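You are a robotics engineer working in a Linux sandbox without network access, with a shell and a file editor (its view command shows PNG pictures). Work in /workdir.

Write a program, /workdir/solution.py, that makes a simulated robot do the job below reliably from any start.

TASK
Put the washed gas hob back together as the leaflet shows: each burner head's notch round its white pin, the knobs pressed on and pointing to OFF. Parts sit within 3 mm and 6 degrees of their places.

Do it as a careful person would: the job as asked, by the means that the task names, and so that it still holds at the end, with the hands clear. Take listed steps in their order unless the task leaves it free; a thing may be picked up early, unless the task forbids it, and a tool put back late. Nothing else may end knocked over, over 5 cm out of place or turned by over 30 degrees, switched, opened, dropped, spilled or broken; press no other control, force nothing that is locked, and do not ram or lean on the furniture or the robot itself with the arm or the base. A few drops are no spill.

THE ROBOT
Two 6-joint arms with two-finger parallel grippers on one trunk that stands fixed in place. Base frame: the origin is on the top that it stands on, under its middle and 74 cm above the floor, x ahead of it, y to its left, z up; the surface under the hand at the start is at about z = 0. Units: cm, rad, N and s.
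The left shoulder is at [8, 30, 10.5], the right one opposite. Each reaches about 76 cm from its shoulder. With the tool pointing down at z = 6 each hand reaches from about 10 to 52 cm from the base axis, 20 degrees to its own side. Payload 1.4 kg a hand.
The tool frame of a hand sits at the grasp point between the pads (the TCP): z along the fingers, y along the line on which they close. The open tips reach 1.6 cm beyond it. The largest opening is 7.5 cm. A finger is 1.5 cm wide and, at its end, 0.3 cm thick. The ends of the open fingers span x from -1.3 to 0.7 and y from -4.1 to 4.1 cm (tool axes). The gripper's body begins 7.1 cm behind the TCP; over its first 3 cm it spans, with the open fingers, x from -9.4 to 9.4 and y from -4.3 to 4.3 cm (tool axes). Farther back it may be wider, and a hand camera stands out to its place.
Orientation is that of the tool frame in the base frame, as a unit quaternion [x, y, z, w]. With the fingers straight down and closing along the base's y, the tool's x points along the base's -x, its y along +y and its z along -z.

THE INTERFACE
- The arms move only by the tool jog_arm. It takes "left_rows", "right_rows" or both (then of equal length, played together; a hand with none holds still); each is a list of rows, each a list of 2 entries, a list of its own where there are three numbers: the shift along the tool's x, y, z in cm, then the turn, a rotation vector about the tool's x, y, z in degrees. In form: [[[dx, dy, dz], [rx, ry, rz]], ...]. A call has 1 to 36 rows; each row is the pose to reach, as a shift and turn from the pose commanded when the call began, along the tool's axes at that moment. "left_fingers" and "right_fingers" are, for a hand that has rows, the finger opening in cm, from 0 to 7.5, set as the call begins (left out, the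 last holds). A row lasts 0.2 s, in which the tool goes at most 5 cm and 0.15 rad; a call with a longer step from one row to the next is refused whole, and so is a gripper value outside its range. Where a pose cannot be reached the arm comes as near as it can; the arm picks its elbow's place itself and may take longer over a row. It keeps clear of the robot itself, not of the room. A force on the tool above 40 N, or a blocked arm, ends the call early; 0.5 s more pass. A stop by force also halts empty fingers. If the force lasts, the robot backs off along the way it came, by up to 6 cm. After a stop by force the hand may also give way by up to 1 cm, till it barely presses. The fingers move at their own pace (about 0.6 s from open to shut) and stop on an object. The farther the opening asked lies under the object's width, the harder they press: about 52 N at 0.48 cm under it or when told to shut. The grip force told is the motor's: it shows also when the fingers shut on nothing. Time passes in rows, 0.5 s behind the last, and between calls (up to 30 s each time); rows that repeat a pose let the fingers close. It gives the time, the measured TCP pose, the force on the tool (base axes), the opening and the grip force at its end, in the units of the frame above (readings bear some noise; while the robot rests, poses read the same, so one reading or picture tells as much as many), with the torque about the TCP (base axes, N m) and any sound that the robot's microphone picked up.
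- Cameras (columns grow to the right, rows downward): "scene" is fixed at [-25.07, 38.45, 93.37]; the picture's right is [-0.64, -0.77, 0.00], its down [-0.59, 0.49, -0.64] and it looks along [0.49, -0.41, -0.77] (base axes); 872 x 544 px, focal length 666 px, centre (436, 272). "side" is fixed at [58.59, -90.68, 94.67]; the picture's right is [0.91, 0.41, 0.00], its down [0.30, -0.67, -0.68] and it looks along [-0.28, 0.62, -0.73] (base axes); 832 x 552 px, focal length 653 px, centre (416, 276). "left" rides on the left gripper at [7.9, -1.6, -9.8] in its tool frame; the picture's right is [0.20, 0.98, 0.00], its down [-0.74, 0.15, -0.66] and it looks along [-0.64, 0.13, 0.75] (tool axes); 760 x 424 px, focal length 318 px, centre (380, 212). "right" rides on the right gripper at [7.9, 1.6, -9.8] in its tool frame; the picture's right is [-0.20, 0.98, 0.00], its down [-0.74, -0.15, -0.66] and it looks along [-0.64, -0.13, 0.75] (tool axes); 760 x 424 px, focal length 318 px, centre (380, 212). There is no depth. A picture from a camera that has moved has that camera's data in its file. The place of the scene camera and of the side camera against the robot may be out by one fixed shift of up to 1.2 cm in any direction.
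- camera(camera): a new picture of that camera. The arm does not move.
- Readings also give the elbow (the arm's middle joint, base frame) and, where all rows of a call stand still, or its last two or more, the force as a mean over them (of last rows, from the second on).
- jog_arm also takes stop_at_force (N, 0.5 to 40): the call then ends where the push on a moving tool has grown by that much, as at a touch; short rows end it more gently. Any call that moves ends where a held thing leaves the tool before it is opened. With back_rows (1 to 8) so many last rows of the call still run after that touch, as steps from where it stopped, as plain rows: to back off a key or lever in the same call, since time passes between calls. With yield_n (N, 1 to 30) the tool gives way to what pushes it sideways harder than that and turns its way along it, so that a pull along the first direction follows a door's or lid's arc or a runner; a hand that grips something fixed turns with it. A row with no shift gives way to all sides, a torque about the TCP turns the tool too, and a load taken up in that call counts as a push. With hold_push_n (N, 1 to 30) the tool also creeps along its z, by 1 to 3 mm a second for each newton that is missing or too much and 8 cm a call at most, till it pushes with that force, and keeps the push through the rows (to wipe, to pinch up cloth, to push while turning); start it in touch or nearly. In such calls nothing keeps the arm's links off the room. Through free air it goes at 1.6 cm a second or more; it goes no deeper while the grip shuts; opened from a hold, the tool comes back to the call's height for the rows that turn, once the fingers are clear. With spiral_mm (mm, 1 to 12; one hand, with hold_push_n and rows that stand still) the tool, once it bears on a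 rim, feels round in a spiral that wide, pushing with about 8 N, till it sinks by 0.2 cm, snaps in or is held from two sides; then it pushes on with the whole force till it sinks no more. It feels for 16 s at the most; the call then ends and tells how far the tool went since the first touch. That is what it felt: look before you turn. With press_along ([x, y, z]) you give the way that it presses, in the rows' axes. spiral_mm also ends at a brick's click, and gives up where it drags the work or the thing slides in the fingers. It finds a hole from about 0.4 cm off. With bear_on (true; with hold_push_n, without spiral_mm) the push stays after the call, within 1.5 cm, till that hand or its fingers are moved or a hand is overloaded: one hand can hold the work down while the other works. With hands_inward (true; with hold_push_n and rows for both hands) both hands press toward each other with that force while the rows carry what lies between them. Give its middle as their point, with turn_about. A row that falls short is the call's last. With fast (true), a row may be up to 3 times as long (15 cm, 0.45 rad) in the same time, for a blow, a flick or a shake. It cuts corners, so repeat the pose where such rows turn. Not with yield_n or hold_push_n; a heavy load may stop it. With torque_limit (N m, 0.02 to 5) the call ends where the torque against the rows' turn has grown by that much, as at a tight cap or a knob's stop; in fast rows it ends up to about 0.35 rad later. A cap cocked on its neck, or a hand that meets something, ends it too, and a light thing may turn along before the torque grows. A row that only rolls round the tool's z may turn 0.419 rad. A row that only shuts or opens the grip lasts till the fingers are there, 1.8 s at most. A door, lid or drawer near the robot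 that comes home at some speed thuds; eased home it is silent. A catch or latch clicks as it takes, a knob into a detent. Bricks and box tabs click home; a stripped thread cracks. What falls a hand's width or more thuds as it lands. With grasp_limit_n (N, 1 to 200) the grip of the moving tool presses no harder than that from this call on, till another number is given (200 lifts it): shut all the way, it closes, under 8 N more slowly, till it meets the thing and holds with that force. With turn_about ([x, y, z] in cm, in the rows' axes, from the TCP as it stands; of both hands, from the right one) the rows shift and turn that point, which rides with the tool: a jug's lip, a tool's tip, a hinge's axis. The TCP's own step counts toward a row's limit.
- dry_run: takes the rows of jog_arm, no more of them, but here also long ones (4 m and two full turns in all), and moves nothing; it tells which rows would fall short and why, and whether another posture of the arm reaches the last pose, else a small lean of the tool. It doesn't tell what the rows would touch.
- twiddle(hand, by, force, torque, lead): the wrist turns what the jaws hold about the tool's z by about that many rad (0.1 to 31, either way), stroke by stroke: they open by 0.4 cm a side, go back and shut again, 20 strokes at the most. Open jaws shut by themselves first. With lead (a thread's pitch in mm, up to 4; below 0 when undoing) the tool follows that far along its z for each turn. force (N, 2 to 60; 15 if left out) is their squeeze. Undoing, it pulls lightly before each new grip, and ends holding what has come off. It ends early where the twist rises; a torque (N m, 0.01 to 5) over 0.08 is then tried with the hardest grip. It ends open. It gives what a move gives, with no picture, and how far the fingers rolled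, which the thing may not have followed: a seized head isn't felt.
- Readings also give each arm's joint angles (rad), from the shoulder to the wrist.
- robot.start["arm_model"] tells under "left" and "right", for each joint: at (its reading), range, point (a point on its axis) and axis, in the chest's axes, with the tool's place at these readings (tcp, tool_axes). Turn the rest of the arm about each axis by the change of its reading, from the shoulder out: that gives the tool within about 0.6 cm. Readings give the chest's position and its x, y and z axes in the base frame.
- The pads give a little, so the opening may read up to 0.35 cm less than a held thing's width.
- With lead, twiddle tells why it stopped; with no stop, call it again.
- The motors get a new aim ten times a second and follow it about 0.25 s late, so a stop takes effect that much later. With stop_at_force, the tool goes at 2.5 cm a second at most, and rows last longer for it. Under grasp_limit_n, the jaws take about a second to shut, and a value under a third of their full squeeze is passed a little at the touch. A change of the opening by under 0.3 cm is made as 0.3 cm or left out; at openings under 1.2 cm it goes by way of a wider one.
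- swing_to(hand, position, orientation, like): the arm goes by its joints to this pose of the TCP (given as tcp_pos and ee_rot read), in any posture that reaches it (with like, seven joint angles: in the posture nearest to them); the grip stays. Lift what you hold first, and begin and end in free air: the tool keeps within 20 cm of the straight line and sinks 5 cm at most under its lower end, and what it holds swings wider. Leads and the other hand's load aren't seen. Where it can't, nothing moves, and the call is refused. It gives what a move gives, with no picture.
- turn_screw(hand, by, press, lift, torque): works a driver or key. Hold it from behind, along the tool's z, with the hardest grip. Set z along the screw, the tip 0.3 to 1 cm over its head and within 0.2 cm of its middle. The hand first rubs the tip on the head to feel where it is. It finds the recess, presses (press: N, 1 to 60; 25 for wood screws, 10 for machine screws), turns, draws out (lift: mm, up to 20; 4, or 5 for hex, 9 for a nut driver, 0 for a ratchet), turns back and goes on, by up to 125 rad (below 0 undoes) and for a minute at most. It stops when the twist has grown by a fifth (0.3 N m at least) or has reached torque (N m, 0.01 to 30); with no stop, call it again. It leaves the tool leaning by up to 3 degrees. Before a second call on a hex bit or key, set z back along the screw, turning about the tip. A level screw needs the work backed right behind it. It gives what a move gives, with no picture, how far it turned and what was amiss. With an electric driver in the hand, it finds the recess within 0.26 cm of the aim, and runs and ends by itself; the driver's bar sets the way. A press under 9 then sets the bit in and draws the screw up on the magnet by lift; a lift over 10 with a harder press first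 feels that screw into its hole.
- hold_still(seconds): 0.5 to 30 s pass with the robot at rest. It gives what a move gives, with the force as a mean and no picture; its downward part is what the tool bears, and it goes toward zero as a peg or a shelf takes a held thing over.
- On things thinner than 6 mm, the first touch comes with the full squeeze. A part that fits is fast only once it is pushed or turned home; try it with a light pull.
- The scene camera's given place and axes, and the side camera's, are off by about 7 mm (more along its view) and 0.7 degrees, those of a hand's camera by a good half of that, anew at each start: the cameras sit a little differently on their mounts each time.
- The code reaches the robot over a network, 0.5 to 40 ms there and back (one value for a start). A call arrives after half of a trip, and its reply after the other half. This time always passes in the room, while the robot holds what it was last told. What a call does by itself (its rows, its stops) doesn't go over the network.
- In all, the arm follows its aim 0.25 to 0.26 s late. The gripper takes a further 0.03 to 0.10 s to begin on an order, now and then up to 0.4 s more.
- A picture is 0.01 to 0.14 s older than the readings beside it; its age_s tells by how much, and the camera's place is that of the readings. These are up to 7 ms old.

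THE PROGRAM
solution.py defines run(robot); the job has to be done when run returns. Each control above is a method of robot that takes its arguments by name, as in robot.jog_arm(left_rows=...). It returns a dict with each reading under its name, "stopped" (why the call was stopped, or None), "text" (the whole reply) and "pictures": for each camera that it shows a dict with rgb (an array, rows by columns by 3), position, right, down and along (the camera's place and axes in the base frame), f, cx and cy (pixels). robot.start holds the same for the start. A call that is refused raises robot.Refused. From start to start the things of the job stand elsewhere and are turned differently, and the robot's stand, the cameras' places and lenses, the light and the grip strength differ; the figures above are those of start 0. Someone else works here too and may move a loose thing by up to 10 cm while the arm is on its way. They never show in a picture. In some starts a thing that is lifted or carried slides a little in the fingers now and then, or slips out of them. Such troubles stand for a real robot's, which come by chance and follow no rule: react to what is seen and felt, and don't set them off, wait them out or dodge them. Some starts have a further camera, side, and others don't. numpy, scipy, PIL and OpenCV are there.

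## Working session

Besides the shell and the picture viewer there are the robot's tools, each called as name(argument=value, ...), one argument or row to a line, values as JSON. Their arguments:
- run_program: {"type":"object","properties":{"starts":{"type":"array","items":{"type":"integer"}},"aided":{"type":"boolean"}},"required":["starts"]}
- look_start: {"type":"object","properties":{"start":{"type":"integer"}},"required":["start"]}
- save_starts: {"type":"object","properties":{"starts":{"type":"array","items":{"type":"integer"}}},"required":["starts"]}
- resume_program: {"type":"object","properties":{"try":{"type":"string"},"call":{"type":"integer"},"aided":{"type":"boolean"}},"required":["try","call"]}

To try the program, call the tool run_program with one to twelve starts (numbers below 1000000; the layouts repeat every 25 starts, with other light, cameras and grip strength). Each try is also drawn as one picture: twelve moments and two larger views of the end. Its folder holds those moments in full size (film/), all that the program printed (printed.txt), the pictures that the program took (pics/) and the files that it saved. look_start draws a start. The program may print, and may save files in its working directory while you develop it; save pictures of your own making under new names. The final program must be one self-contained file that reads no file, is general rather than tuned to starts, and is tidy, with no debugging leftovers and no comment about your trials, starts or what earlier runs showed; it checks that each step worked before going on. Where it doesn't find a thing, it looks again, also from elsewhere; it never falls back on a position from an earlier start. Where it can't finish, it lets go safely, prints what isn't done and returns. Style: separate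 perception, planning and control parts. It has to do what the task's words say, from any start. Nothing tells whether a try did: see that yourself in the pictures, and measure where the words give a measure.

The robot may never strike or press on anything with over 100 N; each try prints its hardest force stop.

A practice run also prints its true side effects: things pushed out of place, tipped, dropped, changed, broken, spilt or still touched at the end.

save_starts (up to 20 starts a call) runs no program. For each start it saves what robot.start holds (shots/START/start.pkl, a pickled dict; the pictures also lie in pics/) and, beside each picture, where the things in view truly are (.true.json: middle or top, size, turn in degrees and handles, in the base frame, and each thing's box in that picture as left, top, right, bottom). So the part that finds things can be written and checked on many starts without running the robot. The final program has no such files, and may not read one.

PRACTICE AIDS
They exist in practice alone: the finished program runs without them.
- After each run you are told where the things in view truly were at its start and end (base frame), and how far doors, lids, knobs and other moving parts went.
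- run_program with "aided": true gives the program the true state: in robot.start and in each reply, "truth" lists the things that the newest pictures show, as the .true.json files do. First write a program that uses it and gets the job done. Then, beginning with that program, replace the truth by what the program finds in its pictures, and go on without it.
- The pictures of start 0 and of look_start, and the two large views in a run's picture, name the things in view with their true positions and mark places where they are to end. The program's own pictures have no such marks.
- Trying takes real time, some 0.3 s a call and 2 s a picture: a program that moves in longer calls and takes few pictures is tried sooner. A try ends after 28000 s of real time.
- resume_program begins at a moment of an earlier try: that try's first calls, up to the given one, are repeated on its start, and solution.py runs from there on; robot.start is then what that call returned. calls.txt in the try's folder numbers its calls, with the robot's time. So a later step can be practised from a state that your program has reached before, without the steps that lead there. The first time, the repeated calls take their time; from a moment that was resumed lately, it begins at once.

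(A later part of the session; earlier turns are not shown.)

run_program(
  starts=[12,13,16,17,18,19,20,22],
  aided=true,
)

```text
start 12: the program ran to its end; ended at 646 s after 376 calls; force stops 0; side effects: none; picture: runs/020_start12/film.png
truly, at the start (base frame, cm): spill ring middle [34.5, 4.9, 0.9], turned -93.0 degrees; large burner head middle [20.1, 26.4, 1.3], turned -50.0 degrees; large burner cap middle [14.7, -8.6, 0.8], turned 89.0 degrees; pan support middle [37.8, 26.6, 3.1], turned -93.0 degrees; spill ring middle [54.6, -46.7, 0.9], turned 168.0 degrees; small burner head middle [25.4, -54.7, 1.3], turned 12.0 degrees; small burner cap middle [21.8, 3.4, 0.8], turned -32.0 degrees; pan support middle [44.4, -66.9, 3.1], turned -168.0 degrees; hob knob middle [22.5, -36.4, 1.5], turned -63.0 degrees; hob knob middle [40.4, -46.5, 1.5], turned 119.0 degrees; new spray plate middle [39.5, 50.5, 0.8], turned -90.0 degrees; limescaled spray plate middle [28.5, 50.5, 0.8], turned -90.0 degrees; clamping knob middle [18.5, 51.5, 0.9], turned -90.0 degrees; bearing ring middle [28.5, -81.0, 0.5], turned -90.0 degrees; bearing ring middle [28.5, -88.5, 0.5], turned -90.0 degrees; thumb nut middle [36.5, -85.0, 0.9], turned -90.0 degrees
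truly, at the end (base frame, cm): spill ring middle [41.9, -30.5, 5.9], turned -160.0 degrees; large burner head middle [41.9, -11.5, 7.5], turned -91.0 degrees; large burner cap middle [41.9, -11.5, 8.9], turned 78.0 degrees; pan support middle [42.0, -11.5, 8.1], turned -90.0 degrees; spill ring middle [41.9, -11.6, 5.9], turned -115.0 degrees; small burner head middle [42.1, -30.5, 7.5], turned -90.0 degrees; small burner cap middle [42.1, -30.5, 8.9], turned -102.0 degrees; pan support middle [41.9, -30.5, 8.1], turned -179.0 degrees; hob knob middle [29.7, -27.0, 6.7], turned -91.0 degrees; hob knob middle [29.7, -15.0, 6.7], turned -90.0 degrees; clamping knob middle [18.5, 51.5, 0.9], turned -90.0 degrees; limescaled spray plate middle [28.5, 50.5, 0.8], turned -90.0 degrees; new spray plate middle [39.5, 50.5, 0.8], turned -90.0 degrees

start 13: the program ran to its end; ended at 834 s after 471 calls; force stops 0; side effects: none; picture: runs/020_start13/film.png
truly, at the start (base frame, cm): spill ring middle [38.5, 7.8, 0.9], turned -8.0 degrees; large burner head middle [23.0, -21.9, 1.3], turned 61.0 degrees; large burner cap middle [19.4, -40.9, 0.8], turned 96.0 degrees; pan support middle [54.6, 11.0, 3.1], turned 171.0 degrees; spill ring middle [33.6, -46.4, 0.9], turned 103.0 degrees; small burner head middle [4.0, -44.5, 1.3], turned 163.0 degrees; small burner cap middle [32.8, 22.5, 0.8], turned 125.0 degrees; pan support middle [15.5, -64.4, 3.1], turned -12.0 degrees; hob knob middle [15.7, 3.4, 1.5], turned 118.0 degrees; hob knob middle [45.0, -60.5, 1.5], turned 138.0 degrees; new spray plate middle [39.5, 50.5, 0.8], turned -90.0 degrees; limescaled spray plate middle [28.5, 50.5, 0.8], turned -90.0 degrees; bearing ring middle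 [28.5, -81.0, 0.5], turned -90.0 degrees; thumb nut middle [36.5, -85.0, 0.9], turned -90.0 degrees; bearing ring middle [28.5, -88.5, 0.5], turned -90.0 degrees; end plug middle [44.1, -80.7, 1.0], turned -65.0 degrees
truly, at the end (base frame, cm): spill ring middle [42.0, -30.5, 5.9], turned -79.0 degrees; large burner head middle [41.9, -11.5, 7.5], turned -90.0 degrees; large burner cap middle [41.9, -11.5, 8.9], turned -154.0 degrees; pan support middle [42.0, -11.4, 8.1], turned -179.0 degrees; spill ring middle [41.9, -11.5, 5.9], turned 133.0 degrees; small burner head middle [42.1, -30.5, 7.5], turned -90.0 degrees; small burner cap middle [42.1, -30.5, 8.9], turned 11.0 degrees; pan support middle [42.0, -30.6, 8.1], turned 1.0 degrees; hob knob middle [29.7, -15.0, 6.7], turned -90.0 degrees; hob knob middle [29.7, -27.0, 6.7], turned -91.0 degrees; clamping knob middle [18.5, 51.5, 0.9], turned -90.0 degrees; limescaled spray plate middle [28.5, 50.5, 0.8], turned -90.0 degrees; new spray plate middle [39.5, 50.5, 0.8], turned -90.0 degrees

start 16: the program ran to its end; ended at 843 s after 468 calls; force stops 0; side effects: none; picture: runs/020_start16/film.png
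truly, at the start (base frame, cm): spill ring middle [17.3, 9.5, 0.9], turned -90.0 degrees; large burner head middle [17.6, 37.9, 1.3], turned 168.0 degrees; large burner cap middle [27.7, -28.4, 0.8], turned -38.0 degrees; pan support middle [-8.5, 21.0, 3.1], turned 148.0 degrees; spill ring middle [51.4, -28.9, 0.9], turned 28.0 degrees; small burner head middle [61.5, -47.0, 1.3], turned 101.0 degrees; small burner cap middle [2.1, -9.6, 0.8], turned 115.0 degrees; pan support middle [78.3, -30.7, 3.1], turned -15.0 degrees; hob knob middle [14.2, -15.5, 1.5], turned -95.0 degrees; hob knob middle [35.0, -35.3, 1.5], turned -122.0 degrees; hob leaflet middle [54.1, 8.4, 13.3], turned -47.0 degrees; bearing ring middle [70.4, -58.3, 0.5], turned -45.0 degrees
truly, at the end (base frame, cm): spill ring middle [44.1, -13.0, 5.9], turned -114.0 degrees; large burner head middle [30.7, 0.3, 7.5], turned -47.0 degrees; large burner cap middle [30.6, 0.3, 8.9], turned -23.0 degrees; pan support middle [30.7, 0.2, 8.1], turned 135.0 degrees; spill ring middle [30.7, 0.3, 5.9], turned 86.0 degrees; small burner head middle [44.2, -13.0, 7.5], turned -44.0 degrees; small burner cap middle [44.2, -13.0, 8.9], turned -1.0 degrees; pan support middle [44.3, -13.0, 8.1], turned -45.0 degrees; hob knob middle [33.0, -19.3, 6.7], turned -45.0 degrees; hob knob middle [24.5, -10.8, 6.7], turned -45.0 degrees; new spray plate middle [-14.8, 42.4, 0.8], turned -45.0 degrees; limescaled spray plate middle [-22.6, 34.6, 0.8], turned -45.0 degrees; spray head leaflet middle [-13.5, 65.0, 13.3], turned -45.0 degrees

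start 17: the program ran to its end; ended at 972 s after 450 calls; force stops 0; side effects: none; picture: runs/020_start17/film.png
truly, at the start (base frame, cm): spill ring middle [38.6, 67.2, 0.9], turned -144.0 degrees; large burner head middle [18.4, 64.0, 1.3], turned -70.0 degrees; large burner cap middle [30.1, -4.9, 0.8], turned 135.0 degrees; pan support middle [41.2, 90.0, 3.1], turned 63.0 degrees; spill ring middle [28.0, 12.4, 0.9], turned -51.0 degrees; small burner head middle [9.6, 5.8, 1.3], turned 14.0 degrees; small burner cap middle [23.2, 82.8, 0.8], turned -82.0 degrees; pan support middle [57.1, 2.4, 3.1], turned 68.0 degrees; hob knob middle [23.4, 35.0, 1.5], turned 2.0 degrees; hob knob middle [18.9, 42.4, 1.5], turned -14.0 degrees; end plug middle [44.1, -27.8, 1.0], turned -115.0 degrees; thumb nut middle [36.5, -25.0, 0.9], turned -90.0 degrees; end plug middle [44.1, -20.7, 1.0], turned -65.0 degrees; bearing ring middle [28.5, -28.5, 0.5], turned -90.0 degrees; bearing ring middle [28.5, -21.0, 0.5], turned -90.0 degrees; hob leaflet middle [63.3, 45.4, 13.3], turned -88.0 degrees
truly, at the end (base frame, cm): spill ring middle [41.9, 29.5, 5.9], turned 150.0 degrees; large burner head middle [41.9, 48.5, 7.5], turned -90.0 degrees; large burner cap middle [42.0, 48.6, 8.9], turned -135.0 degrees; pan support middle [42.2, 48.7, 8.1], turned 90.0 degrees; spill ring middle [42.0, 48.6, 5.9], turned -19.0 degrees; small burner head middle [42.0, 29.5, 7.5], turned -90.0 degrees; small burner cap middle [41.9, 29.5, 8.9], turned -152.0 degrees; pan support middle [42.0, 29.5, 8.1], turned 91.0 degrees; hob knob middle [29.7, 45.0, 6.7], turned -90.0 degrees; hob knob middle [29.7, 33.0, 6.7], turned -90.0 degrees; bearing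 ring middle [28.5, -28.5, 0.5], turned -90.0 degrees; wash arm middle [27.0, -55.0, 1.2], turned -90.0 degrees; bearing ring middle [28.5, -21.0, 0.5], turned -90.0 degrees; thumb nut middle [36.5, -25.0, 0.9], turned -90.0 degrees; end plug middle [44.1, -27.8, 1.0], turned -115.0 degrees; end plug middle [44.1, -20.7, 1.0], turned -65.0 degrees

start 18: the program ran to its end; ended at 735 s after 395 calls; force stops 0; side effects: none; picture: runs/020_start18/film.png
truly, at the start (base frame, cm): spill ring middle [44.2, 69.0, 0.9], turned 78.0 degrees; large burner head middle [21.7, 60.2, 1.3], turned -126.0 degrees; large burner cap middle [8.8, 7.5, 0.8], turned -74.0 degrees; pan support middle [45.0, 87.1, 3.1], turned -177.0 degrees; spill ring middle [37.6, 12.0, 0.9], turned -80.0 degrees; small burner head middle [20.9, 23.3, 1.3], turned -150.0 degrees; small burner cap middle [13.8, 71.3, 0.8], turned 156.0 degrees; pan support middle [54.7, -9.4, 3.1], turned -2.0 degrees; hob knob middle [12.3, 45.1, 1.5], turned 25.0 degrees; hob knob middle [24.1, 30.3, 1.5], turned -115.0 degrees; end plug middle [44.1, -27.8, 1.0], turned -115.0 degrees; thumb nut middle [36.5, -25.0, 0.9], turned -90.0 degrees; end plug middle [44.1, -20.7, 1.0], turned -65.0 degrees; bearing ring middle [28.5, -28.5, 0.5], turned -90.0 degrees; bearing ring middle [28.5, -21.0, 0.5], turned -90.0 degrees; wash arm middle [27.0, -55.0, 1.2], turned -90.0 degrees
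truly, at the end (base frame, cm): spill ring middle [42.0, 29.5, 5.9], turned 68.0 degrees; large burner head middle [42.0, 48.5, 7.5], turned -89.0 degrees; large burner cap middle [42.1, 48.6, 8.9], turned 96.0 degrees; pan support middle [42.1, 29.4, 8.1], turned 91.0 degrees; spill ring middle [41.9, 48.5, 5.9], turned -45.0 degrees; small burner head middle [41.9, 29.5, 7.5], turned -89.0 degrees; small burner cap middle [41.9, 29.5, 8.9], turned 76.0 degrees; pan support middle [42.1, 48.7, 8.1], turned 90.0 degrees; hob knob middle [29.7, 45.0, 6.7], turned -90.0 degrees; hob knob middle [29.7, 33.0, 6.7], turned -90.0 degrees; bearing ring middle [28.5, -28.5, 0.5], turned -90.0 degrees; wash arm middle [27.0, -55.0, 1.2], turned -90.0 degrees; bearing ring middle [28.5, -21.0, 0.5], turned -90.0 degrees; thumb nut middle [36.5, -25.0, 0.9], turned -90.0 degrees; end plug middle [44.1, -27.8, 1.0], turned -115.0 degrees; end plug middle [44.1, -20.7, 1.0], turned -65.0 degrees

start 19: the program ran to its end; ended at 959 s after 390 calls; force stops 0; side effects: none; picture: runs/020_start19/film.png
truly, at the start (base frame, cm): spill ring middle [30.9, 3.9, 0.9], turned 124.0 degrees; large burner head middle [14.2, 0.5, 1.3], turned -158.0 degrees; large burner cap middle [33.4, -66.9, 0.8], turned 63.0 degrees; pan support middle [55.1, 20.2, 3.1], turned -47.0 degrees; spill ring middle [41.2, -53.1, 0.9], turned 19.0 degrees; small burner head middle [13.6, -49.7, 1.3], turned 27.0 degrees; small burner cap middle [17.2, 13.6, 0.8], turned 140.0 degrees; pan support middle [48.0, -72.5, 3.1], turned 114.0 degrees; hob knob middle [16.9, -12.3, 1.5], turned 32.0 degrees; hob knob middle [24.3, -46.8, 1.5], turned 72.0 degrees; new spray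 plate middle [39.5, 45.5, 0.8], turned -90.0 degrees; limescaled spray plate middle [28.5, 45.5, 0.8], turned -90.0 degrees; clamping knob middle [18.5, 46.5, 0.9], turned -90.0 degrees; spray head leaflet middle [56.4, 60.5, 13.3], turned -90.0 degrees; bearing ring middle [28.5, -86.0, 0.5], turned -90.0 degrees; thumb nut middle [36.5, -90.0, 0.9], turned -90.0 degrees
truly, at the end (base frame, cm): spill ring middle [41.9, -35.5, 5.9], turned 59.0 degrees; large burner head middle [41.9, -16.5, 7.5], turned -90.0 degrees; large burner cap middle [33.4, -66.9, 0.8], turned 63.0 degrees; pan support middle [55.1, 20.2, 3.1], turned -47.0 degrees; spill ring middle [42.0, -16.6, 5.9], turned 69.0 degrees; small burner head middle [12.6, -48.2, 2.2], turned 64.0 degrees; small burner cap middle [17.2, 13.6, 0.8], turned 140.0 degrees; pan support middle [48.0, -72.5, 3.1], turned 114.0 degrees; hob knob middle [16.9, -12.3, 1.5], turned 32.0 degrees; hob knob middle [24.3, -46.8, 1.5], turned 72.0 degrees; clamping knob middle [18.5, 46.5, 0.9], turned -90.0 degrees; limescaled spray plate middle [28.5, 45.5, 0.8], turned -90.0 degrees; new spray plate middle [39.5, 45.5, 0.8], turned -90.0 degrees; spray guard middle [18.5, 74.0, 1.3], turned -90.0 degrees; scrap tray middle [36.0, 74.0, 1.3], turned -90.0 degrees

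start 20: the program ran to its end; ended at 771 s after 393 calls; force stops 0; side effects: none; picture: runs/020_start20/film.png
truly, at the start (base frame, cm): spill ring middle [33.4, 8.4, 0.9], turned 42.0 degrees; large burner head middle [14.8, -19.6, 1.3], turned -162.0 degrees; large burner cap middle [28.3, -44.0, 0.8], turned 36.0 degrees; pan support middle [42.4, 27.9, 3.1], turned -36.0 degrees; spill ring middle [43.5, -48.5, 0.9], turned -75.0 degrees; small burner cap middle [16.4, 21.1, 0.8], turned -115.0 degrees; pan support middle [46.0, -66.6, 3.1], turned -97.0 degrees; hob knob middle [19.3, -10.2, 1.5], turned 78.0 degrees; hob knob middle [18.4, -36.9, 1.5], turned 107.0 degrees; new spray plate middle [39.5, 50.5, 0.8], turned -90.0 degrees; limescaled spray plate middle [28.5, 50.5, 0.8], turned -90.0 degrees; bearing ring middle [28.5, -81.0, 0.5], turned -90.0 degrees; clamping knob middle [18.5, 51.5, 0.9], turned -90.0 degrees; bearing ring middle [28.5, -88.5, 0.5], turned -90.0 degrees; thumb nut middle [36.5, -85.0, 0.9], turned -90.0 degrees; spray head leaflet middle [56.4, 65.5, 13.3], turned -90.0 degrees
truly, at the end (base frame, cm): spill ring middle [42.1, -30.5, 5.9], turned 12.0 degrees; large burner head middle [41.9, -11.6, 7.5], turned -88.0 degrees; large burner cap middle [41.9, -11.6, 8.9], turned 126.0 degrees; pan support middle [42.1, -11.6, 8.1], turned -90.0 degrees; spill ring middle [42.1, -11.6, 5.9], turned -32.0 degrees; small burner head middle [42.1, -30.5, 7.5], turned -90.0 degrees; small burner cap middle [42.1, -30.5, 8.9], turned 145.0 degrees; pan support middle [42.3, -30.5, 8.1], turned -90.0 degrees; hob knob middle [29.7, -15.0, 6.7], turned -90.0 degrees; hob knob middle [29.7,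 -27.0, 6.7], turned -90.0 degrees; clamping knob middle [18.5, 51.5, 0.9], turned -90.0 degrees; limescaled spray plate middle [28.5, 50.5, 0.8], turned -90.0 degrees; new spray plate middle [39.5, 50.5, 0.8], turned -90.0 degrees

start 22: the program ran to its end; ended at 644 s after 355 calls; force stops 0; side effects: none; picture: runs/020_start22/film.png
truly, at the start (base frame, cm): spill ring middle [36.3, 59.6, 0.9], turned 172.0 degrees; large burner head middle [18.5, 61.6, 1.3], turned 2.0 degrees; large burner cap middle [40.1, 9.3, 0.8], turned 5.0 degrees; pan support middle [41.7, 81.2, 3.1], turned -20.0 degrees; spill ring middle [22.1, -11.8, 0.9], turned -88.0 degrees; small burner head middle [12.1, 9.1, 1.3], turned 66.0 degrees; small burner cap middle [23.6, 79.5, 0.8], turned -41.0 degrees; pan support middle [43.3, -5.1, 3.1], turned -97.0 degrees; hob knob middle [25.2, 60.0, 1.5], turned -74.0 degrees; hob knob middle [15.8, 41.0, 1.5], turned -149.0 degrees; end plug middle [39.1, -32.8, 1.0], turned -115.0 degrees; end plug middle [39.1, -25.7, 1.0], turned -65.0 degrees; thumb nut middle [31.5, -30.0, 0.9], turned -90.0 degrees; hob leaflet middle [58.6, 38.1, 13.3], turned -89.0 degrees; bearing ring middle [23.5, -26.0, 0.5], turned -90.0 degrees; bearing ring middle [23.5, -33.5, 0.5], turned -90.0 degrees
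truly, at the end (base frame, cm): spill ring middle [36.9, 43.5, 5.9], turned 142.0 degrees; large burner head middle [36.9, 43.5, 7.5], turned -91.0 degrees; large burner cap middle [36.9, 43.5, 8.9], turned 66.0 degrees; pan support middle [37.1, 43.6, 8.1], turned -1.0 degrees; spill ring middle [36.9, 24.6, 5.9], turned -46.0 degrees; small burner head middle [37.1, 24.5, 7.5], turned -91.0 degrees; small burner cap middle [37.1, 24.5, 8.9], turned -121.0 degrees; pan support middle [37.0, 24.5, 8.1], turned -89.0 degrees; hob knob middle [24.7, 40.0, 6.7], turned -90.0 degrees; hob knob middle [24.7, 28.0, 6.7], turned -90.0 degrees; bearing ring middle [23.5, -33.5, 0.5], turned -90.0 degrees; bearing ring middle [23.5, -26.0, 0.5], turned -90.0 degrees; thumb nut middle [31.5, -30.0, 0.9], turned -90.0 degrees; wash arm middle [22.0, -60.0, 1.2], turned -90.0 degrees; end plug middle [39.1, -32.8, 1.0], turned -115.0 degrees; end plug middle [39.1, -25.7, 1.0], turned -65.0 degrees
```

```bash
cd /workdir/dev; ./sm 020; grep -h " end rss" ../runs/020_*/trace.txt
```

```text
start12 t 646 ok 10  r15.+ r15.+ r35.+ r5.+ r15.+ r15.+ r25.+ l30.+ r15.+ r10.+
start13 t 834 ok 10  r20.+ r15.+ r15v. r15.+ r10.+ r20.+ r35! l5! l5v. r20.+ l30.+! r25.+ l30.+ r25v. r10.+
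      [c229 p67 t388] MISHAP in play the right arm was stopped (stopped in row 5 (right hand): the held thing left the tool; the command
      [c240 p70 t401] MISHAP in watch the small burner cap isn't where it was
      [c342 p97 t583] MISHAP in watch the pan support isn't where it was
start16 t 842 ok 10  l10! r20.+! r20.+ l10.+ r40v. r20.+ r20.+ r30.+ r60!v!v! r25.+ l15.+ r10.+ r10.+
      [c39 p13 t52] MISHAP in play the left arm was stopped (stopped in row 5 (left hand): the held thing left the tool; the commanded p
      [c92 p29 t138] MISHAP in watch the spill ring isn't where it was
      [c306 p90 t516] MISHAP in pick the pan support isn't seen in the fingers
      [c310 p91 t527] MISHAP in put_down the pan support isn't seen in the fingers
      [c313 p92 t533] MISHAP in put_down the pan support isn't seen in the fingers
start17 t 972 ok 10  l20.+ l15.+ l20.+ l20.+ l20.+ l30.+ l55...!! l25.+ r45v. l25.+ l10.+ l10.+
      [c284 p86 t588] MISHAP in confirm the small burner's pan support doesn't sit right
      [c288 p87 t596] MISHAP in watch the pan support isn't where it was
start18 t 735 ok 10  l25.+ l15.+ l15.+ l10.+ l25.+ l15.+ l35....+ l60!v. l25.+ l15.+ l5.+
      [c278 p84 t503] MISHAP in play the left arm was stopped (stopped in row 6 (left hand): the arm was blocked; the commanded pose is 
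start19 t 958 ok 3  r15.+ r15.+ r5! r15.+ r0! r30! r20!!!!!!!!!!!!!!!!!!!
      [c108 p34 t183] MISHAP in play the right arm was stopped (stopped in row 9 (right hand): the held thing left the tool; the command
      [c152 p47 t287] MISHAP in play the right arm was stopped (stopped in row 5 (right hand): the held thing left the tool; the command
      [c168 p52 t375] MISHAP in watch the small burner head isn't where it was
      [c176 p54 t416] MISHAP in watch the small burner head isn't where it was
      [c250 p75 t582] MISHAP in serve there is no way to bring the small burner head to its place
      [c280 p84 t647] MISHAP in serve there is no way to bring the small burner head to its place
      [c283 p85 t657] MISHAP in watch the small burner head isn't where it was
      [c288 p86 t673] MISHAP in watch the small burner head isn't where it was
      [c291 p87 t698] MISHAP in watch the small burner head isn't where it was
      [c298 p88 t728] MISHAP in serve there is no way to bring the small burner head to its place
      [c301 p89 t736] MISHAP in watch the small burner head isn't where it was
      [c304 p90 t752] MISHAP in serve there is no way to bring the small burner head to its place
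      [c307 p91 t761] MISHAP in serve there is no way to bring the small burner head to its place
      [c310 p92 t770] MISHAP in serve there is no way to bring the small burner head to its place
      [c313 p93 t776] MISHAP in serve there is no way to bring the small burner head to its place
      [c316 p94 t783] MISHAP in serve there is no way to bring the small burner head to its place
      [c319 p95 t789] MISHAP in serve there is no way to bring the small burner head to its place
      [c322 p96 t796] MISHAP in serve there is no way to bring the small burner head to its place
      [c325 p97 t803] MISHAP in serve there is no way to bring the small burner head to its place
      [c328 p98 t811] MISHAP in serve there is no way to bring the small burner head to its place
      [c331 p99 t818] MISHAP in watch the small burner head isn't where it was
      [c388 p116 t932] MISHAP in locate what looked like a small burner head is out of reach
start20 t 771 ok 10  r20.+ r20.+ r20.+ r10.+ r20.+ r30.+ l35.+ r30..+ r5v. r10.+ r0.+
start22 t 644 ok 10  l15.+ l15.+ l10.+ l15.+ l15.+ l30.+ l40.+ l25.+ l10.+ l5.+
[825 c376 p111 t646] end rss 268 cpu 121
[1017 c471 p132 t834] end rss 357 cpu 160
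[1074 c468 p136 t842] end rss 315 cpu 200
[1334 c450 p133 t972] end rss 369 cpu 339
[964 c395 p115 t735] end rss 241 cpu 158
[1273 c390 p116 t958] end rss 359 cpu 471
[1040 c393 p116 t771] end rss 269 cpu 206
[872 c355 p107 t644] end rss 266 cpu 155
```

```bash
cd /workdir; ls; ls dev; wc -l dev/p*_*.py dev/dbg.py; mkdir -p dev/bak/v3 && cp dev/p*_*.py dev/dbg.py dev/bak/v3/; ls tries 2>/dev/null | tail -20
```

```text
dev
pics
runs
shots
solution.py
start0
tl.py
an1.py
an2.py
an3.py
an4.py
bak
build.py
bundle.py
c1.py
c1b.py
c2.py
d1.py
d2.py
d3.py
dbg.py
dims.pkl
dims2.pkl
dims2a.pkl
dv.py
e1.py
ed.py
ex1.py
ex2.py
ex3.py
ex4.py
f1.py
finger.pkl
g1.py
g10.py
g2.py
g3.py
g4.py
g5.py
g6.py
g7.py
g8.py
g9.py
gf.py
gm.py
h1.py
h2.py
hobs.pkl
k1.py
k2.py
k3.py
k4.py
k5.py
k6.py
k7.py
kin.py
lib.py
m1.py
m2.py
mont.py
only.py
ov.py
p1_geom.py
p2_models.py
p3_fit.py
p4_kin.py
p5_map.py
p6_scene.py
p7_plan.py
p8_control.py
p9_job.py
replay.py
rv.py
s1.py
s10.py
s11.py
s12.py
s13.py
s14.py
s15.py
s16.py
s17.py
s18.py
s19.py
s2.py
s20.py
s21.py
s22.py
s3.py
s4.py
s5.py
s6.py
s7.py
s8.py
s9.py
sc.pkl
sc.py
sc2.py
sm
snap.py
t1.py
tl2.py
tr
v1.py
w1.py
x1.py
x2.py
x3.py
   229 dev/p1_geom.py
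   184 dev/p2_models.py
   221 dev/p3_fit.py
   158 dev/p4_kin.py
   270 dev/p5_map.py
   249 dev/p6_scene.py
   362 dev/p7_plan.py
   168 dev/p8_control.py
   407 dev/p9_job.py
    78 dev/dbg.py
  2326 total
```

```bash
cd /workdir/dev; cat p1_geom.py p2_models.py
```

```text
import contextlib
import copy
import functools
import itertools

import cv2
import numpy as np
from scipy.linalg import block_diag
from scipy.sparse.csgraph import dijkstra
from scipy.spatial import ConvexHull
from scipy.spatial.transform import Rotation

# ======================================================================================
# Geometry: poses are 4x4 matrices, lengths are in cm
# ======================================================================================

UP = np.array([0.0, 0.0, 1.0])
rad = np.radians


def pose(position=(0, 0, 0), rotation=None):
    T = np.eye(4)
    T[:3, 3] = position
    if rotation is not None:
        T[:3, :3] = rotation
    return T


def turn(vector):
    return cv2.Rodrigues(np.asarray(vector, float))[0]


def turn_vector(R):
    return Rotation.from_matrix(R[:3, :3]).as_rotvec()


def flat(x, y, z=0.0, yaw=0.0):
    """An upright pose."""
    return pose((x, y, z), turn((0, 0, yaw)))


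def inv(T):
    return pose(-T[:3, :3].T @ T[:3, 3], T[:3, :3].T)


def apply(T, points):
    return np.asarray(points, float) @ T[:3, :3].T + T[:3, 3]


def shifted(T, shift):
    return pose(T[:3, 3] + shift, T[:3, :3])


def yaw_of(T):
    return np.arctan2(T[1, 0] - T[0, 1], T[0, 0] + T[1, 1])


def tilt_of(T):
    return np.arccos(np.clip(T[2, 2], -1, 1))


def wrap(angle, period=2 * np.pi):
    return (angle + period / 2) % period - period / 2


def norm(v):
    return np.linalg.norm(v, axis=-1)


def unit(v):
    return v / (norm(v)[..., None] + 1e-12)


def twist(T):
    return np.r_[T[:3, 3], turn_vector(T)]


def from_twist(v):
    return pose(v[:3], turn(v[3:]))


class Tube:
    """An upright cylinder, hollow if it has an inner radius."""

    def __init__(self, radius, z0, z1, inner=0.0, at=(0.0, 0.0)):
        self.radius, self.z0, self.z1, self.inner, self.at = radius, z0, z1, inner, np.array(at, float)
        self.bounds = np.r_[self.at - radius, z0], np.r_[self.at + radius, z1]

    def entry(self, origin, rays, shrink):
        """Ray parameter at which each ray enters the solid (inf where it misses)."""
        o, d = origin[:2] - self.at, rays[:, :2]
        a, b = (d * d).sum(1) + 1e-12, d @ o

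        def span(r):
            square = b * b - a * (o @ o - r * r)
            root = np.sqrt(np.maximum(square, 0))
            return (-b - root) / a, (-b + root) / a, square > 0

        dz = np.where(np.abs(rays[:, 2]) < 1e-9, 1e-9, rays[:, 2])
        ta, tb = (self.z0 + shrink - origin[2]) / dz, (self.z1 - shrink - origin[2]) / dz
        near, far, hit = span(self.radius - shrink)
        near = np.maximum(np.maximum(near, np.minimum(ta, tb)), 0)
        far = np.minimum(far, np.maximum(ta, tb))
        if self.inner:
            near_in, far_in, hit_in = span(self.inner + shrink)
            near = np.where(hit_in & (near >= near_in) & (near < far_in), far_in, near)
        return np.where(hit & (near < far), near, np.inf)

    def distance(self, points):
        r, z = norm(points[..., :2] - self.at), points[..., 2]
        across = np.maximum(r - self.radius, self.inner - r) if self.inner else r - self.radius
        along = np.maximum(z - self.z1, self.z0 - z)
        return np.where((across > 0) & (along > 0), np.hypot(across, along), np.maximum(across, along))


class Rod:
    """Everything within a radius of a line segment."""

    def __init__(self, a, b, radius):
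        self.a, self.span, self.radius = np.asarray(a, float), np.subtract(b, a), radius
        self.bounds = np.minimum(a, b) - radius, np.maximum(a, b) + radius

    def entry(self, origin, rays, shrink):
        """Where each ray passes closest to the rod's axis, if it goes through the rod."""
        squares, offset = (rays * rays).sum(1), self.a - origin

        def across(v):
            return v - rays * ((rays @ v) / squares)[:, None]

        a, b = across(offset), across(self.span)
        s = np.clip(-(a * b).sum(1) / ((b * b).sum(1) + 1e-9), 0, 1)[:, None]
        t = ((offset + s * self.span) * rays).sum(1) / squares
        return np.where((norm(a + s * b) < self.radius - shrink) & (t > 0), t, np.inf)

    def distance(self, points):
        s = np.clip((points - self.a) @ self.span / (self.span @ self.span + 1e-9), 0, 1)
        return norm(points - self.a - s[..., None] * self.span) - self.radius


class Block:
    """The convex hull of some corners."""

    def __init__(self, corners):
        self.corners = np.asarray(corners, float)
        self.planes = np.unique(ConvexHull(self.corners).equations.round(5), axis=0)
        self.bounds = self.corners.min(0), self.corners.max(0)

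    @classmethod
    def box(cls, xs, ys, zs, T=np.eye(4)):
        return cls(apply(T, [(x, y, z) for x in xs for y in ys for z in zs]))

    def entry(self, origin, rays, shrink):
        rate = rays @ self.planes[:, :3].T
        rate = np.where(np.abs(rate) < 1e-9, 1e-9, rate)
        t = -(self.planes[:, :3] @ origin + self.planes[:, 3] + shrink) / rate
        near = np.maximum(np.where(rate < 0, t, -np.inf).max(1), 0)
        far = np.where(rate > 0, t, np.inf).min(1)
        return np.where(near < far, near, np.inf)

    def distance(self, points):
        return (points @ self.planes[:, :3].T + self.planes[:, 3]).max(-1)


class Shape:
    """A rigid thing: the solids it is made of and samples of the edges that show in a picture.

    Each sample has a point, a tangent, a direction towards its brighter side (or zero) and a tag.
    """

    def __init__(self, solids=(), dark=False):
        self.dark = dark
        self.solids, self.limbs, self.tags = list(solids), [], []
        self.samples = np.zeros((0, 10))

    def _tag(self, tag):
        if tag not in self.tags:
            self.tags.append(tag)
        return self.tags.index(tag)

    def numbers(self, tags):
        return [i for i, tag in enumerate(self.tags) if tag in tags]

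    def _add(self, points, tangents, bright, tag):
        rows = np.c_[points, tangents, bright, np.full(len(points), self._tag(tag))]
        self.samples = np.r_[self.samples, rows]

    def circle(self, radius, z, count, at=(0, 0), bright=0, tag="outline", gap=0.0):
        """bright: +1 if brighter outside, -1 if inside; gap: half the angle left out round +x."""
        a = gap + (np.arange(count) + 0.5) / count * 2 * (np.pi - gap)
        out = np.c_[np.cos(a), np.sin(a), 0 * a]
        self._add(radius * out + (*at, z), np.cross(UP, out), bright * out, tag)

    def line(self, a, b, count, bright=(0, 0, 0), tag="outline", T=np.eye(4)):
        a, b = apply(T, [a, b])
        s = (np.arange(count)[:, None] + 0.5) / count
        self._add(a + s * (b - a), np.tile(unit(b - a), (count, 1)), np.tile(T[:3, :3] @ bright, (count, 1)), tag)

    def limb(self, radius, z0, z1, count, at=(0, 0), bright=0, tag="outline"):
        """The two lines along which an upright cylinder turns away from the viewer."""
        self.limbs.append((radius, z0, z1, count, np.array(at, float), bright, self._tag(tag)))

    def edges(self, eye):
        rows = [self.samples]
        for radius, z0, z1, count, at, bright, tag in self.limbs:
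            d = eye[:2] - at
            z = z0 + (np.arange(count) + 0.5) / count * (z1 - z0)
            for sign in (-1, 1):
                a = np.arctan2(d[1], d[0]) + sign * np.arccos(min(1.0, radius / (norm(d) + 1e-9)))
                out = np.array([np.cos(a), np.sin(a), 0])
                row = np.tile(np.r_[at + radius * out[:2], 0, UP, bright * out, tag], (count, 1))
                row[:, 2] = z
                rows.append(row)
        return np.concatenate(rows)

    def entry(self, T, origin, rays, shrink=0.03):
        origin, rays = apply(inv(T), origin), rays @ T[:3, :3]
        return np.min([solid.entry(origin, rays, shrink) for solid in self.solids], axis=0)

    def distance(self, T, points):
        """From each point to the shape; beyond a hand's width it is only a lower bound."""
        points = apply(inv(T), points)
        low, high = np.min([s.bounds[0] for s in self.solids], 0), np.max([s.bounds[1] for s in self.solids], 0)
        distance = np.maximum(low - points, points - high).max(-1)
        near = distance < 9
        if near.any():
            distance[near] = np.min([solid.distance(points[near]) for solid in self.solids], axis=0)
        return distance


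# ======================================================================================
# What the things look like
# ======================================================================================
# The hob's frame lies in the middle of its top, x towards the back (where OFF is), y to the left.
# A part's frame lies under its middle; x is a head's notch, a knob's mark or a support's prong.

HOB_TOP = 5.0
HOB_HALF = (12.35, 18.85)
BURNERS = {"large": (3.59, 9.5), "small": (3.59, -9.5)}
SPINDLES = [(-8.715, 6.0), (-8.715, -6.0)]
DOTS = [(x + dx, y + dy, r) for x, y in SPINDLES for dx, dy, r in ((0.21, 2.87, 0.42), (-2.135, 1.93, 0.236))]
WALL_AT = 35.6
FLANGE, FLANGE_TOP = 3.05, 0.44
CUP_TOP = 2.33
RING_TOP = 1.79
SPINDLE_TOP = 1.4
HEAD_BOTTOM, HEAD_TOP = 1.17, 2.57
CAP_BOTTOM, CAP_RIM = 0.645, 1.31
KNOB_BASE, KNOB_TOP = 1.28, 2.91
FINGER_TIP = 1.27
FINGER_LEVELS = [(FINGER_TIP, -0.52, 0.66, 0, 0.26), (-1.425, -2.62, 0.68, 0, 0.745), (-5.3, -6.49, 0.7, 0.36, 2.353)]


def hob_shape():
    shape, (hx, hy), z = Shape(), HOB_HALF, -0.16
    shape.solids.append(Block.box((-hx, hx), (-hy, hy), (-HOB_TOP, z)))
    for s in (1, -1):
        shape.line((s * hx, 0.5 - hy, z), (s * hx, hy - 0.5, z), 36, tag="rounded")
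        shape.line((0.5 - hx, s * hy, z), (hx - 0.5, s * hy, z), 24, tag="rounded")
    for at, outer, inner, pin in ((BURNERS["large"], 1.944, 1.43, 2.48), (BURNERS["small"], 1.345, 0.827, 1.88)):
        pin = (at[0] - pin, at[1])
        shape.solids += [Tube(FLANGE, 0, FLANGE_TOP, at=at), Tube(outer, 0, CUP_TOP, inner, at), Tube(0.246, 0, 2.9, at=pin)]
        shape.circle(FLANGE, 0, 36, at, tag="flange")
        shape.circle(FLANGE, FLANGE_TOP, 36, at, tag="flange")
        shape.circle(outer, CUP_TOP, 28, at, tag="cup")
        shape.circle(inner, CUP_TOP, 28, at, bright=1, tag="cup")
        shape.limb(outer, FLANGE_TOP, CUP_TOP, 5, at, tag="cup")
        shape.limb(0.246, FLANGE_TOP, 2.8, 6, pin, tag="pin")
    for at in SPINDLES:
        shape.solids.append(Tube(0.29, 0, SPINDLE_TOP - 0.12, at=at))
        shape.limb(0.29, 0.1, SPINDLE_TOP - 0.2, 7, at, 1, "spindle")
        shape.circle(0.29, 0, 8, at, 1, "spindle")
    for x, y, radius in DOTS:
        shape.circle(radius, 0.01, 14, (x, y), 1, "dot")
    return shape


def ring_shape():
    shape = Shape(dark=True)
    shape.solids += [Tube(5.82, 0, RING_TOP, 5.56), Tube(5.92, 0, 0.05, 3.16), Tube(5.7, 0, 0.28, 3.16)]
    shape.circle(5.92, 0, 64)
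    shape.circle(3.16, 0, 56)
    shape.circle(3.16, 0.28, 56)
    shape.circle(5.82, RING_TOP, 64, tag="rim")
    shape.circle(5.56, RING_TOP, 96, bright=1, tag="lip")
    shape.circle(5.465, 0.28, 48, bright=-1, tag="floor")
    shape.limb(5.874, 0.2, 1.6, 3)
    return shape


def support_shape():
    shape = Shape(dark=True)
    inner, outer, hoop, post, end, tip, half, under, top = 6.085, 6.9, 1.1, 6.185, 6.86, 2.02, 0.38, 4.985, 6.07
    shape.solids.append(Tube(outer, 0.03, hoop, inner))
    for radius in (inner, outer):
        for z in (0.03, hoop):
            shape.circle(radius, z, 56)
    for k in range(4):
        T = flat(0, 0, 0, k * np.pi / 2)
        shape.solids += [Block.box((tip, end), (-half, half), (under, top), T),
                         Block.box((post, end), (-half, half), (0.03, top), T)]
        for y in (-half, half):
            for a, b, count in (((tip, top), (end, top), 7), ((tip, under), (post, under), 6), ((tip, under), (tip, top), 1),
                                ((end, hoop), (end, top), 6), ((post, hoop), (post, under), 6)):
                shape.line((a[0], y, a[1]), (b[0], y, b[1]), count, tag="prong", T=T)
        for x, z in ((tip, under), (tip, top), (end, top)):
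            shape.line((x, -half, z), (x, half, z), 1, tag="prong", T=T)
    return shape


def knob_shape():
    shape = Shape(dark=True)
    length, half, ridge, mark = 1.615, 0.565, 2.79, (0.174, 1.469, 0.164)
    shape.solids += [Tube(1.79, 0, 0.2), Tube(1.69, 0, KNOB_BASE),
                     Block.box((-length, length), (-half, half), (KNOB_BASE, ridge))]
    shape.circle(1.79, 0, 40)
    shape.circle(1.69, KNOB_BASE, 40)
    shape.limb(1.71, 0.1, KNOB_BASE, 4)
    for s in (1, -1):
        shape.line((0.2 - length, s * half, ridge), (length - 0.2, s * half, ridge), 10, tag="bar")
        shape.line((s * length, 0.15 - half, ridge), (s * length, half - 0.15, ridge), 3, tag="bar")
        for y in (0.445, -0.445):
            shape.line((s * 1.635, y, 1.9), (s * 1.635, y, ridge), 4, tag="bar")
        shape.line((mark[0], s * mark[2], KNOB_TOP), (mark[1], s * mark[2], KNOB_TOP), 6, (0, -s, 0), "mark")
        shape.line((mark[s < 0], -mark[2], KNOB_TOP), (mark[s < 0], mark[2], KNOB_TOP), 2, (s, 0, 0), "mark")
    return shape


def cap_shape(radius, spigot):
    shape = Shape(dark=True)
    shape.solids += [Tube(radius, CAP_BOTTOM, CAP_RIM), Tube(spigot, 0, CAP_BOTTOM)]
    shape.circle(radius, CAP_BOTTOM, 56, tag="skirt")
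    shape.circle(radius, CAP_RIM, 56, tag="rim")
    shape.limb(radius, CAP_BOTTOM, CAP_RIM, 2)
    return shape


def head_shape(radius, recess, spigot, notch, first_slot):
    shape, floor = Shape(), 1.66
    shape.slots = np.linspace(first_slot, 2 * np.pi - first_slot, 19)
    shape.solids += [Tube(radius, HEAD_BOTTOM, HEAD_TOP, recess), Tube(radius, HEAD_BOTTOM, floor),
                     Tube(spigot, 0, HEAD_BOTTOM)]
    shape.circle(radius, HEAD_BOTTOM, 40, gap=notch)
    shape.limb(radius, HEAD_BOTTOM, HEAD_TOP, 4)
    shape.circle(recess, HEAD_TOP, 28, tag="recess")
    shape.circle(0.487, 1.8, 14, bright=1, tag="dot")
    for a in (shape.slots[1:] + shape.slots[:-1]) / 2:
        shape.line((radius, -0.15, HEAD_TOP), (radius, 0.15, HEAD_TOP), 2, T=flat(0, 0, 0, a))
    for s in (1, -1):
        for a in shape.slots:
            T = flat(0, 0, 0, a)
            shape.line((radius - 0.3, s * 0.08, HEAD_TOP), (radius - 0.05, s * 0.08, HEAD_TOP), 1, (0, s, 0), "slot", T)
            shape.line((radius, s * 0.08, HEAD_TOP - 0.55), (radius, s * 0.08, HEAD_TOP - 0.2), 1, (0, s, 0), "slot", T)
        shape.line((radius - 0.85, 0, HEAD_TOP), (radius - 0.05, 0, HEAD_TOP), 4, tag="notch", T=flat(0, 0, 0, s * notch))
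    shape.line((radius - 0.9, -0.3, HEAD_TOP), (radius - 0.9, 0.3, HEAD_TOP), 4, tag="notch")
    return shape


def finger_shape(sign):
    """One finger of a shut gripper, in the tool's frame."""
    shape = Shape(dark=True)
    levels = [np.array([(x, sign * y, z) for x in (back, front) for y in (inner, outer)])
              for z, back, front, inner, outer in FINGER_LEVELS]
    for lower, upper in zip(levels, levels[1:]):
        shape.solids.append(Block(np.r_[lower, upper]))
        for a, b in zip(lower, upper):
            shape.line(a, b, 12)
    for i, j in ((0, 1), (2, 3), (0, 2), (1, 3)):
        shape.line(levels[0][i], levels[0][j], 2)
    shape.solids.append(Block.box((-8, 0.85), (sign * 0.2, sign * 2.5), (-9, -5.2)))
    return shape


class Kind:
    """A kind of thing. `period` is the turn after which it is the same again (0 if it is round).

    `circles` are what it is first spotted by: (radius, z of the near half, z of the far half, bright side).
    `face` is a circle (radius, z) on its top, where its colour is read.
    """

    def __init__(self, name, shape, height, period, weight, circles, face):
        self.name, self.family, self.shape, self.weight = name, name.split()[-1], shape, weight
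        self.radius, self.height, self.period, self.circles, self.face = circles[0][0], height, period, circles, face


def head_kind(size, weight, radius, recess, *details):
    return Kind(size + " burner head", head_shape(radius, recess, *details), HEAD_TOP, 2 * np.pi, weight,
                [(radius, HEAD_BOTTOM, HEAD_TOP, 1), (recess, HEAD_TOP, HEAD_TOP, 1)], (recess + 0.4, HEAD_TOP))


def cap_kind(size, weight, radius, spigot):
    return Kind(size + " burner cap", cap_shape(radius, spigot), 1.5, 0, weight,
                [(radius, CAP_BOTTOM - 0.2, CAP_RIM, 1)], (radius - 0.6, CAP_RIM))


FINGERS = {sign: finger_shape(sign) for sign in (1, -1)}
PALM = Shape([Block.box((-9, 0.8), (-6.5, 6.5), (-12, -6.5))])
MAST = Shape([Tube(5.0, 0, 5), Rod((0, 0, 5), (-1, 0, 10), 3.6), Rod((-1, 0, 8), (-16, 0, 57), 2.2),
              Rod((-16, 0, 57), (-15, 0, 70), 2.4), Rod((-13, -4, 69), (-13, 4, 69), 4.8)])
LEAFLET, BACKDROP = (Shape([Block([(x, y, z) for y in ends for x, z in ((12.5, -5), (36, -5), (36, 22), (29, 22))])])
                     for ends in ((-31, 29), (-150, 150)))
WALL = Shape([Block.box((WALL_AT, 60), (-150, 150), (-5, 90)), Block.box((WALL_AT - 2.3, 60), (-150, 150), (9, 13))])
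HOB = Kind("hob", hob_shape(), CUP_TOP, 2 * np.pi, 0, [(FLANGE, 0, FLANGE_TOP, 1)], (2.5, FLANGE_TOP))
RING = Kind("spill ring", ring_shape(), RING_TOP, 0, 1.1, [(5.9, 0, 1.7, 1), (3.16, 0.28, 0, -1)], (4.5, 0.28))
SUPPORT = Kind("pan support", support_shape(), 6.15, np.pi / 2, 4.7, [(6.9, 0, 1.1, 1), (6.1, 1.1, 0, -1)], (6.5, 0.6))
KNOB = Kind("knob", knob_shape(), KNOB_TOP, 2 * np.pi, 0.2, [(1.75, 0, KNOB_BASE, 1)], (1.2, KNOB_BASE))
HEADS = {"large": head_kind("large", 1.2, 2.9, 1.638, 1.35, rad(11.9), rad(28.9)),
         "small": head_kind("small", 0.7, 2.3, 1.035, 0.75, rad(17.25), rad(33.7))}
CAPS = {"large": cap_kind("large", 1.6, 2.9, 1.5), "small": cap_kind("small", 0.9, 2.3, 0.9)}
ROUND_TAGS = ("outline", "rim", "skirt", "lip", "floor", "recess", "dot")
TURNED_TAGS = ("prong", "bar", "mark", "slot", "notch")
KINDS = [RING, *HEADS.values(), *CAPS.values(), SUPPORT, KNOB]
```

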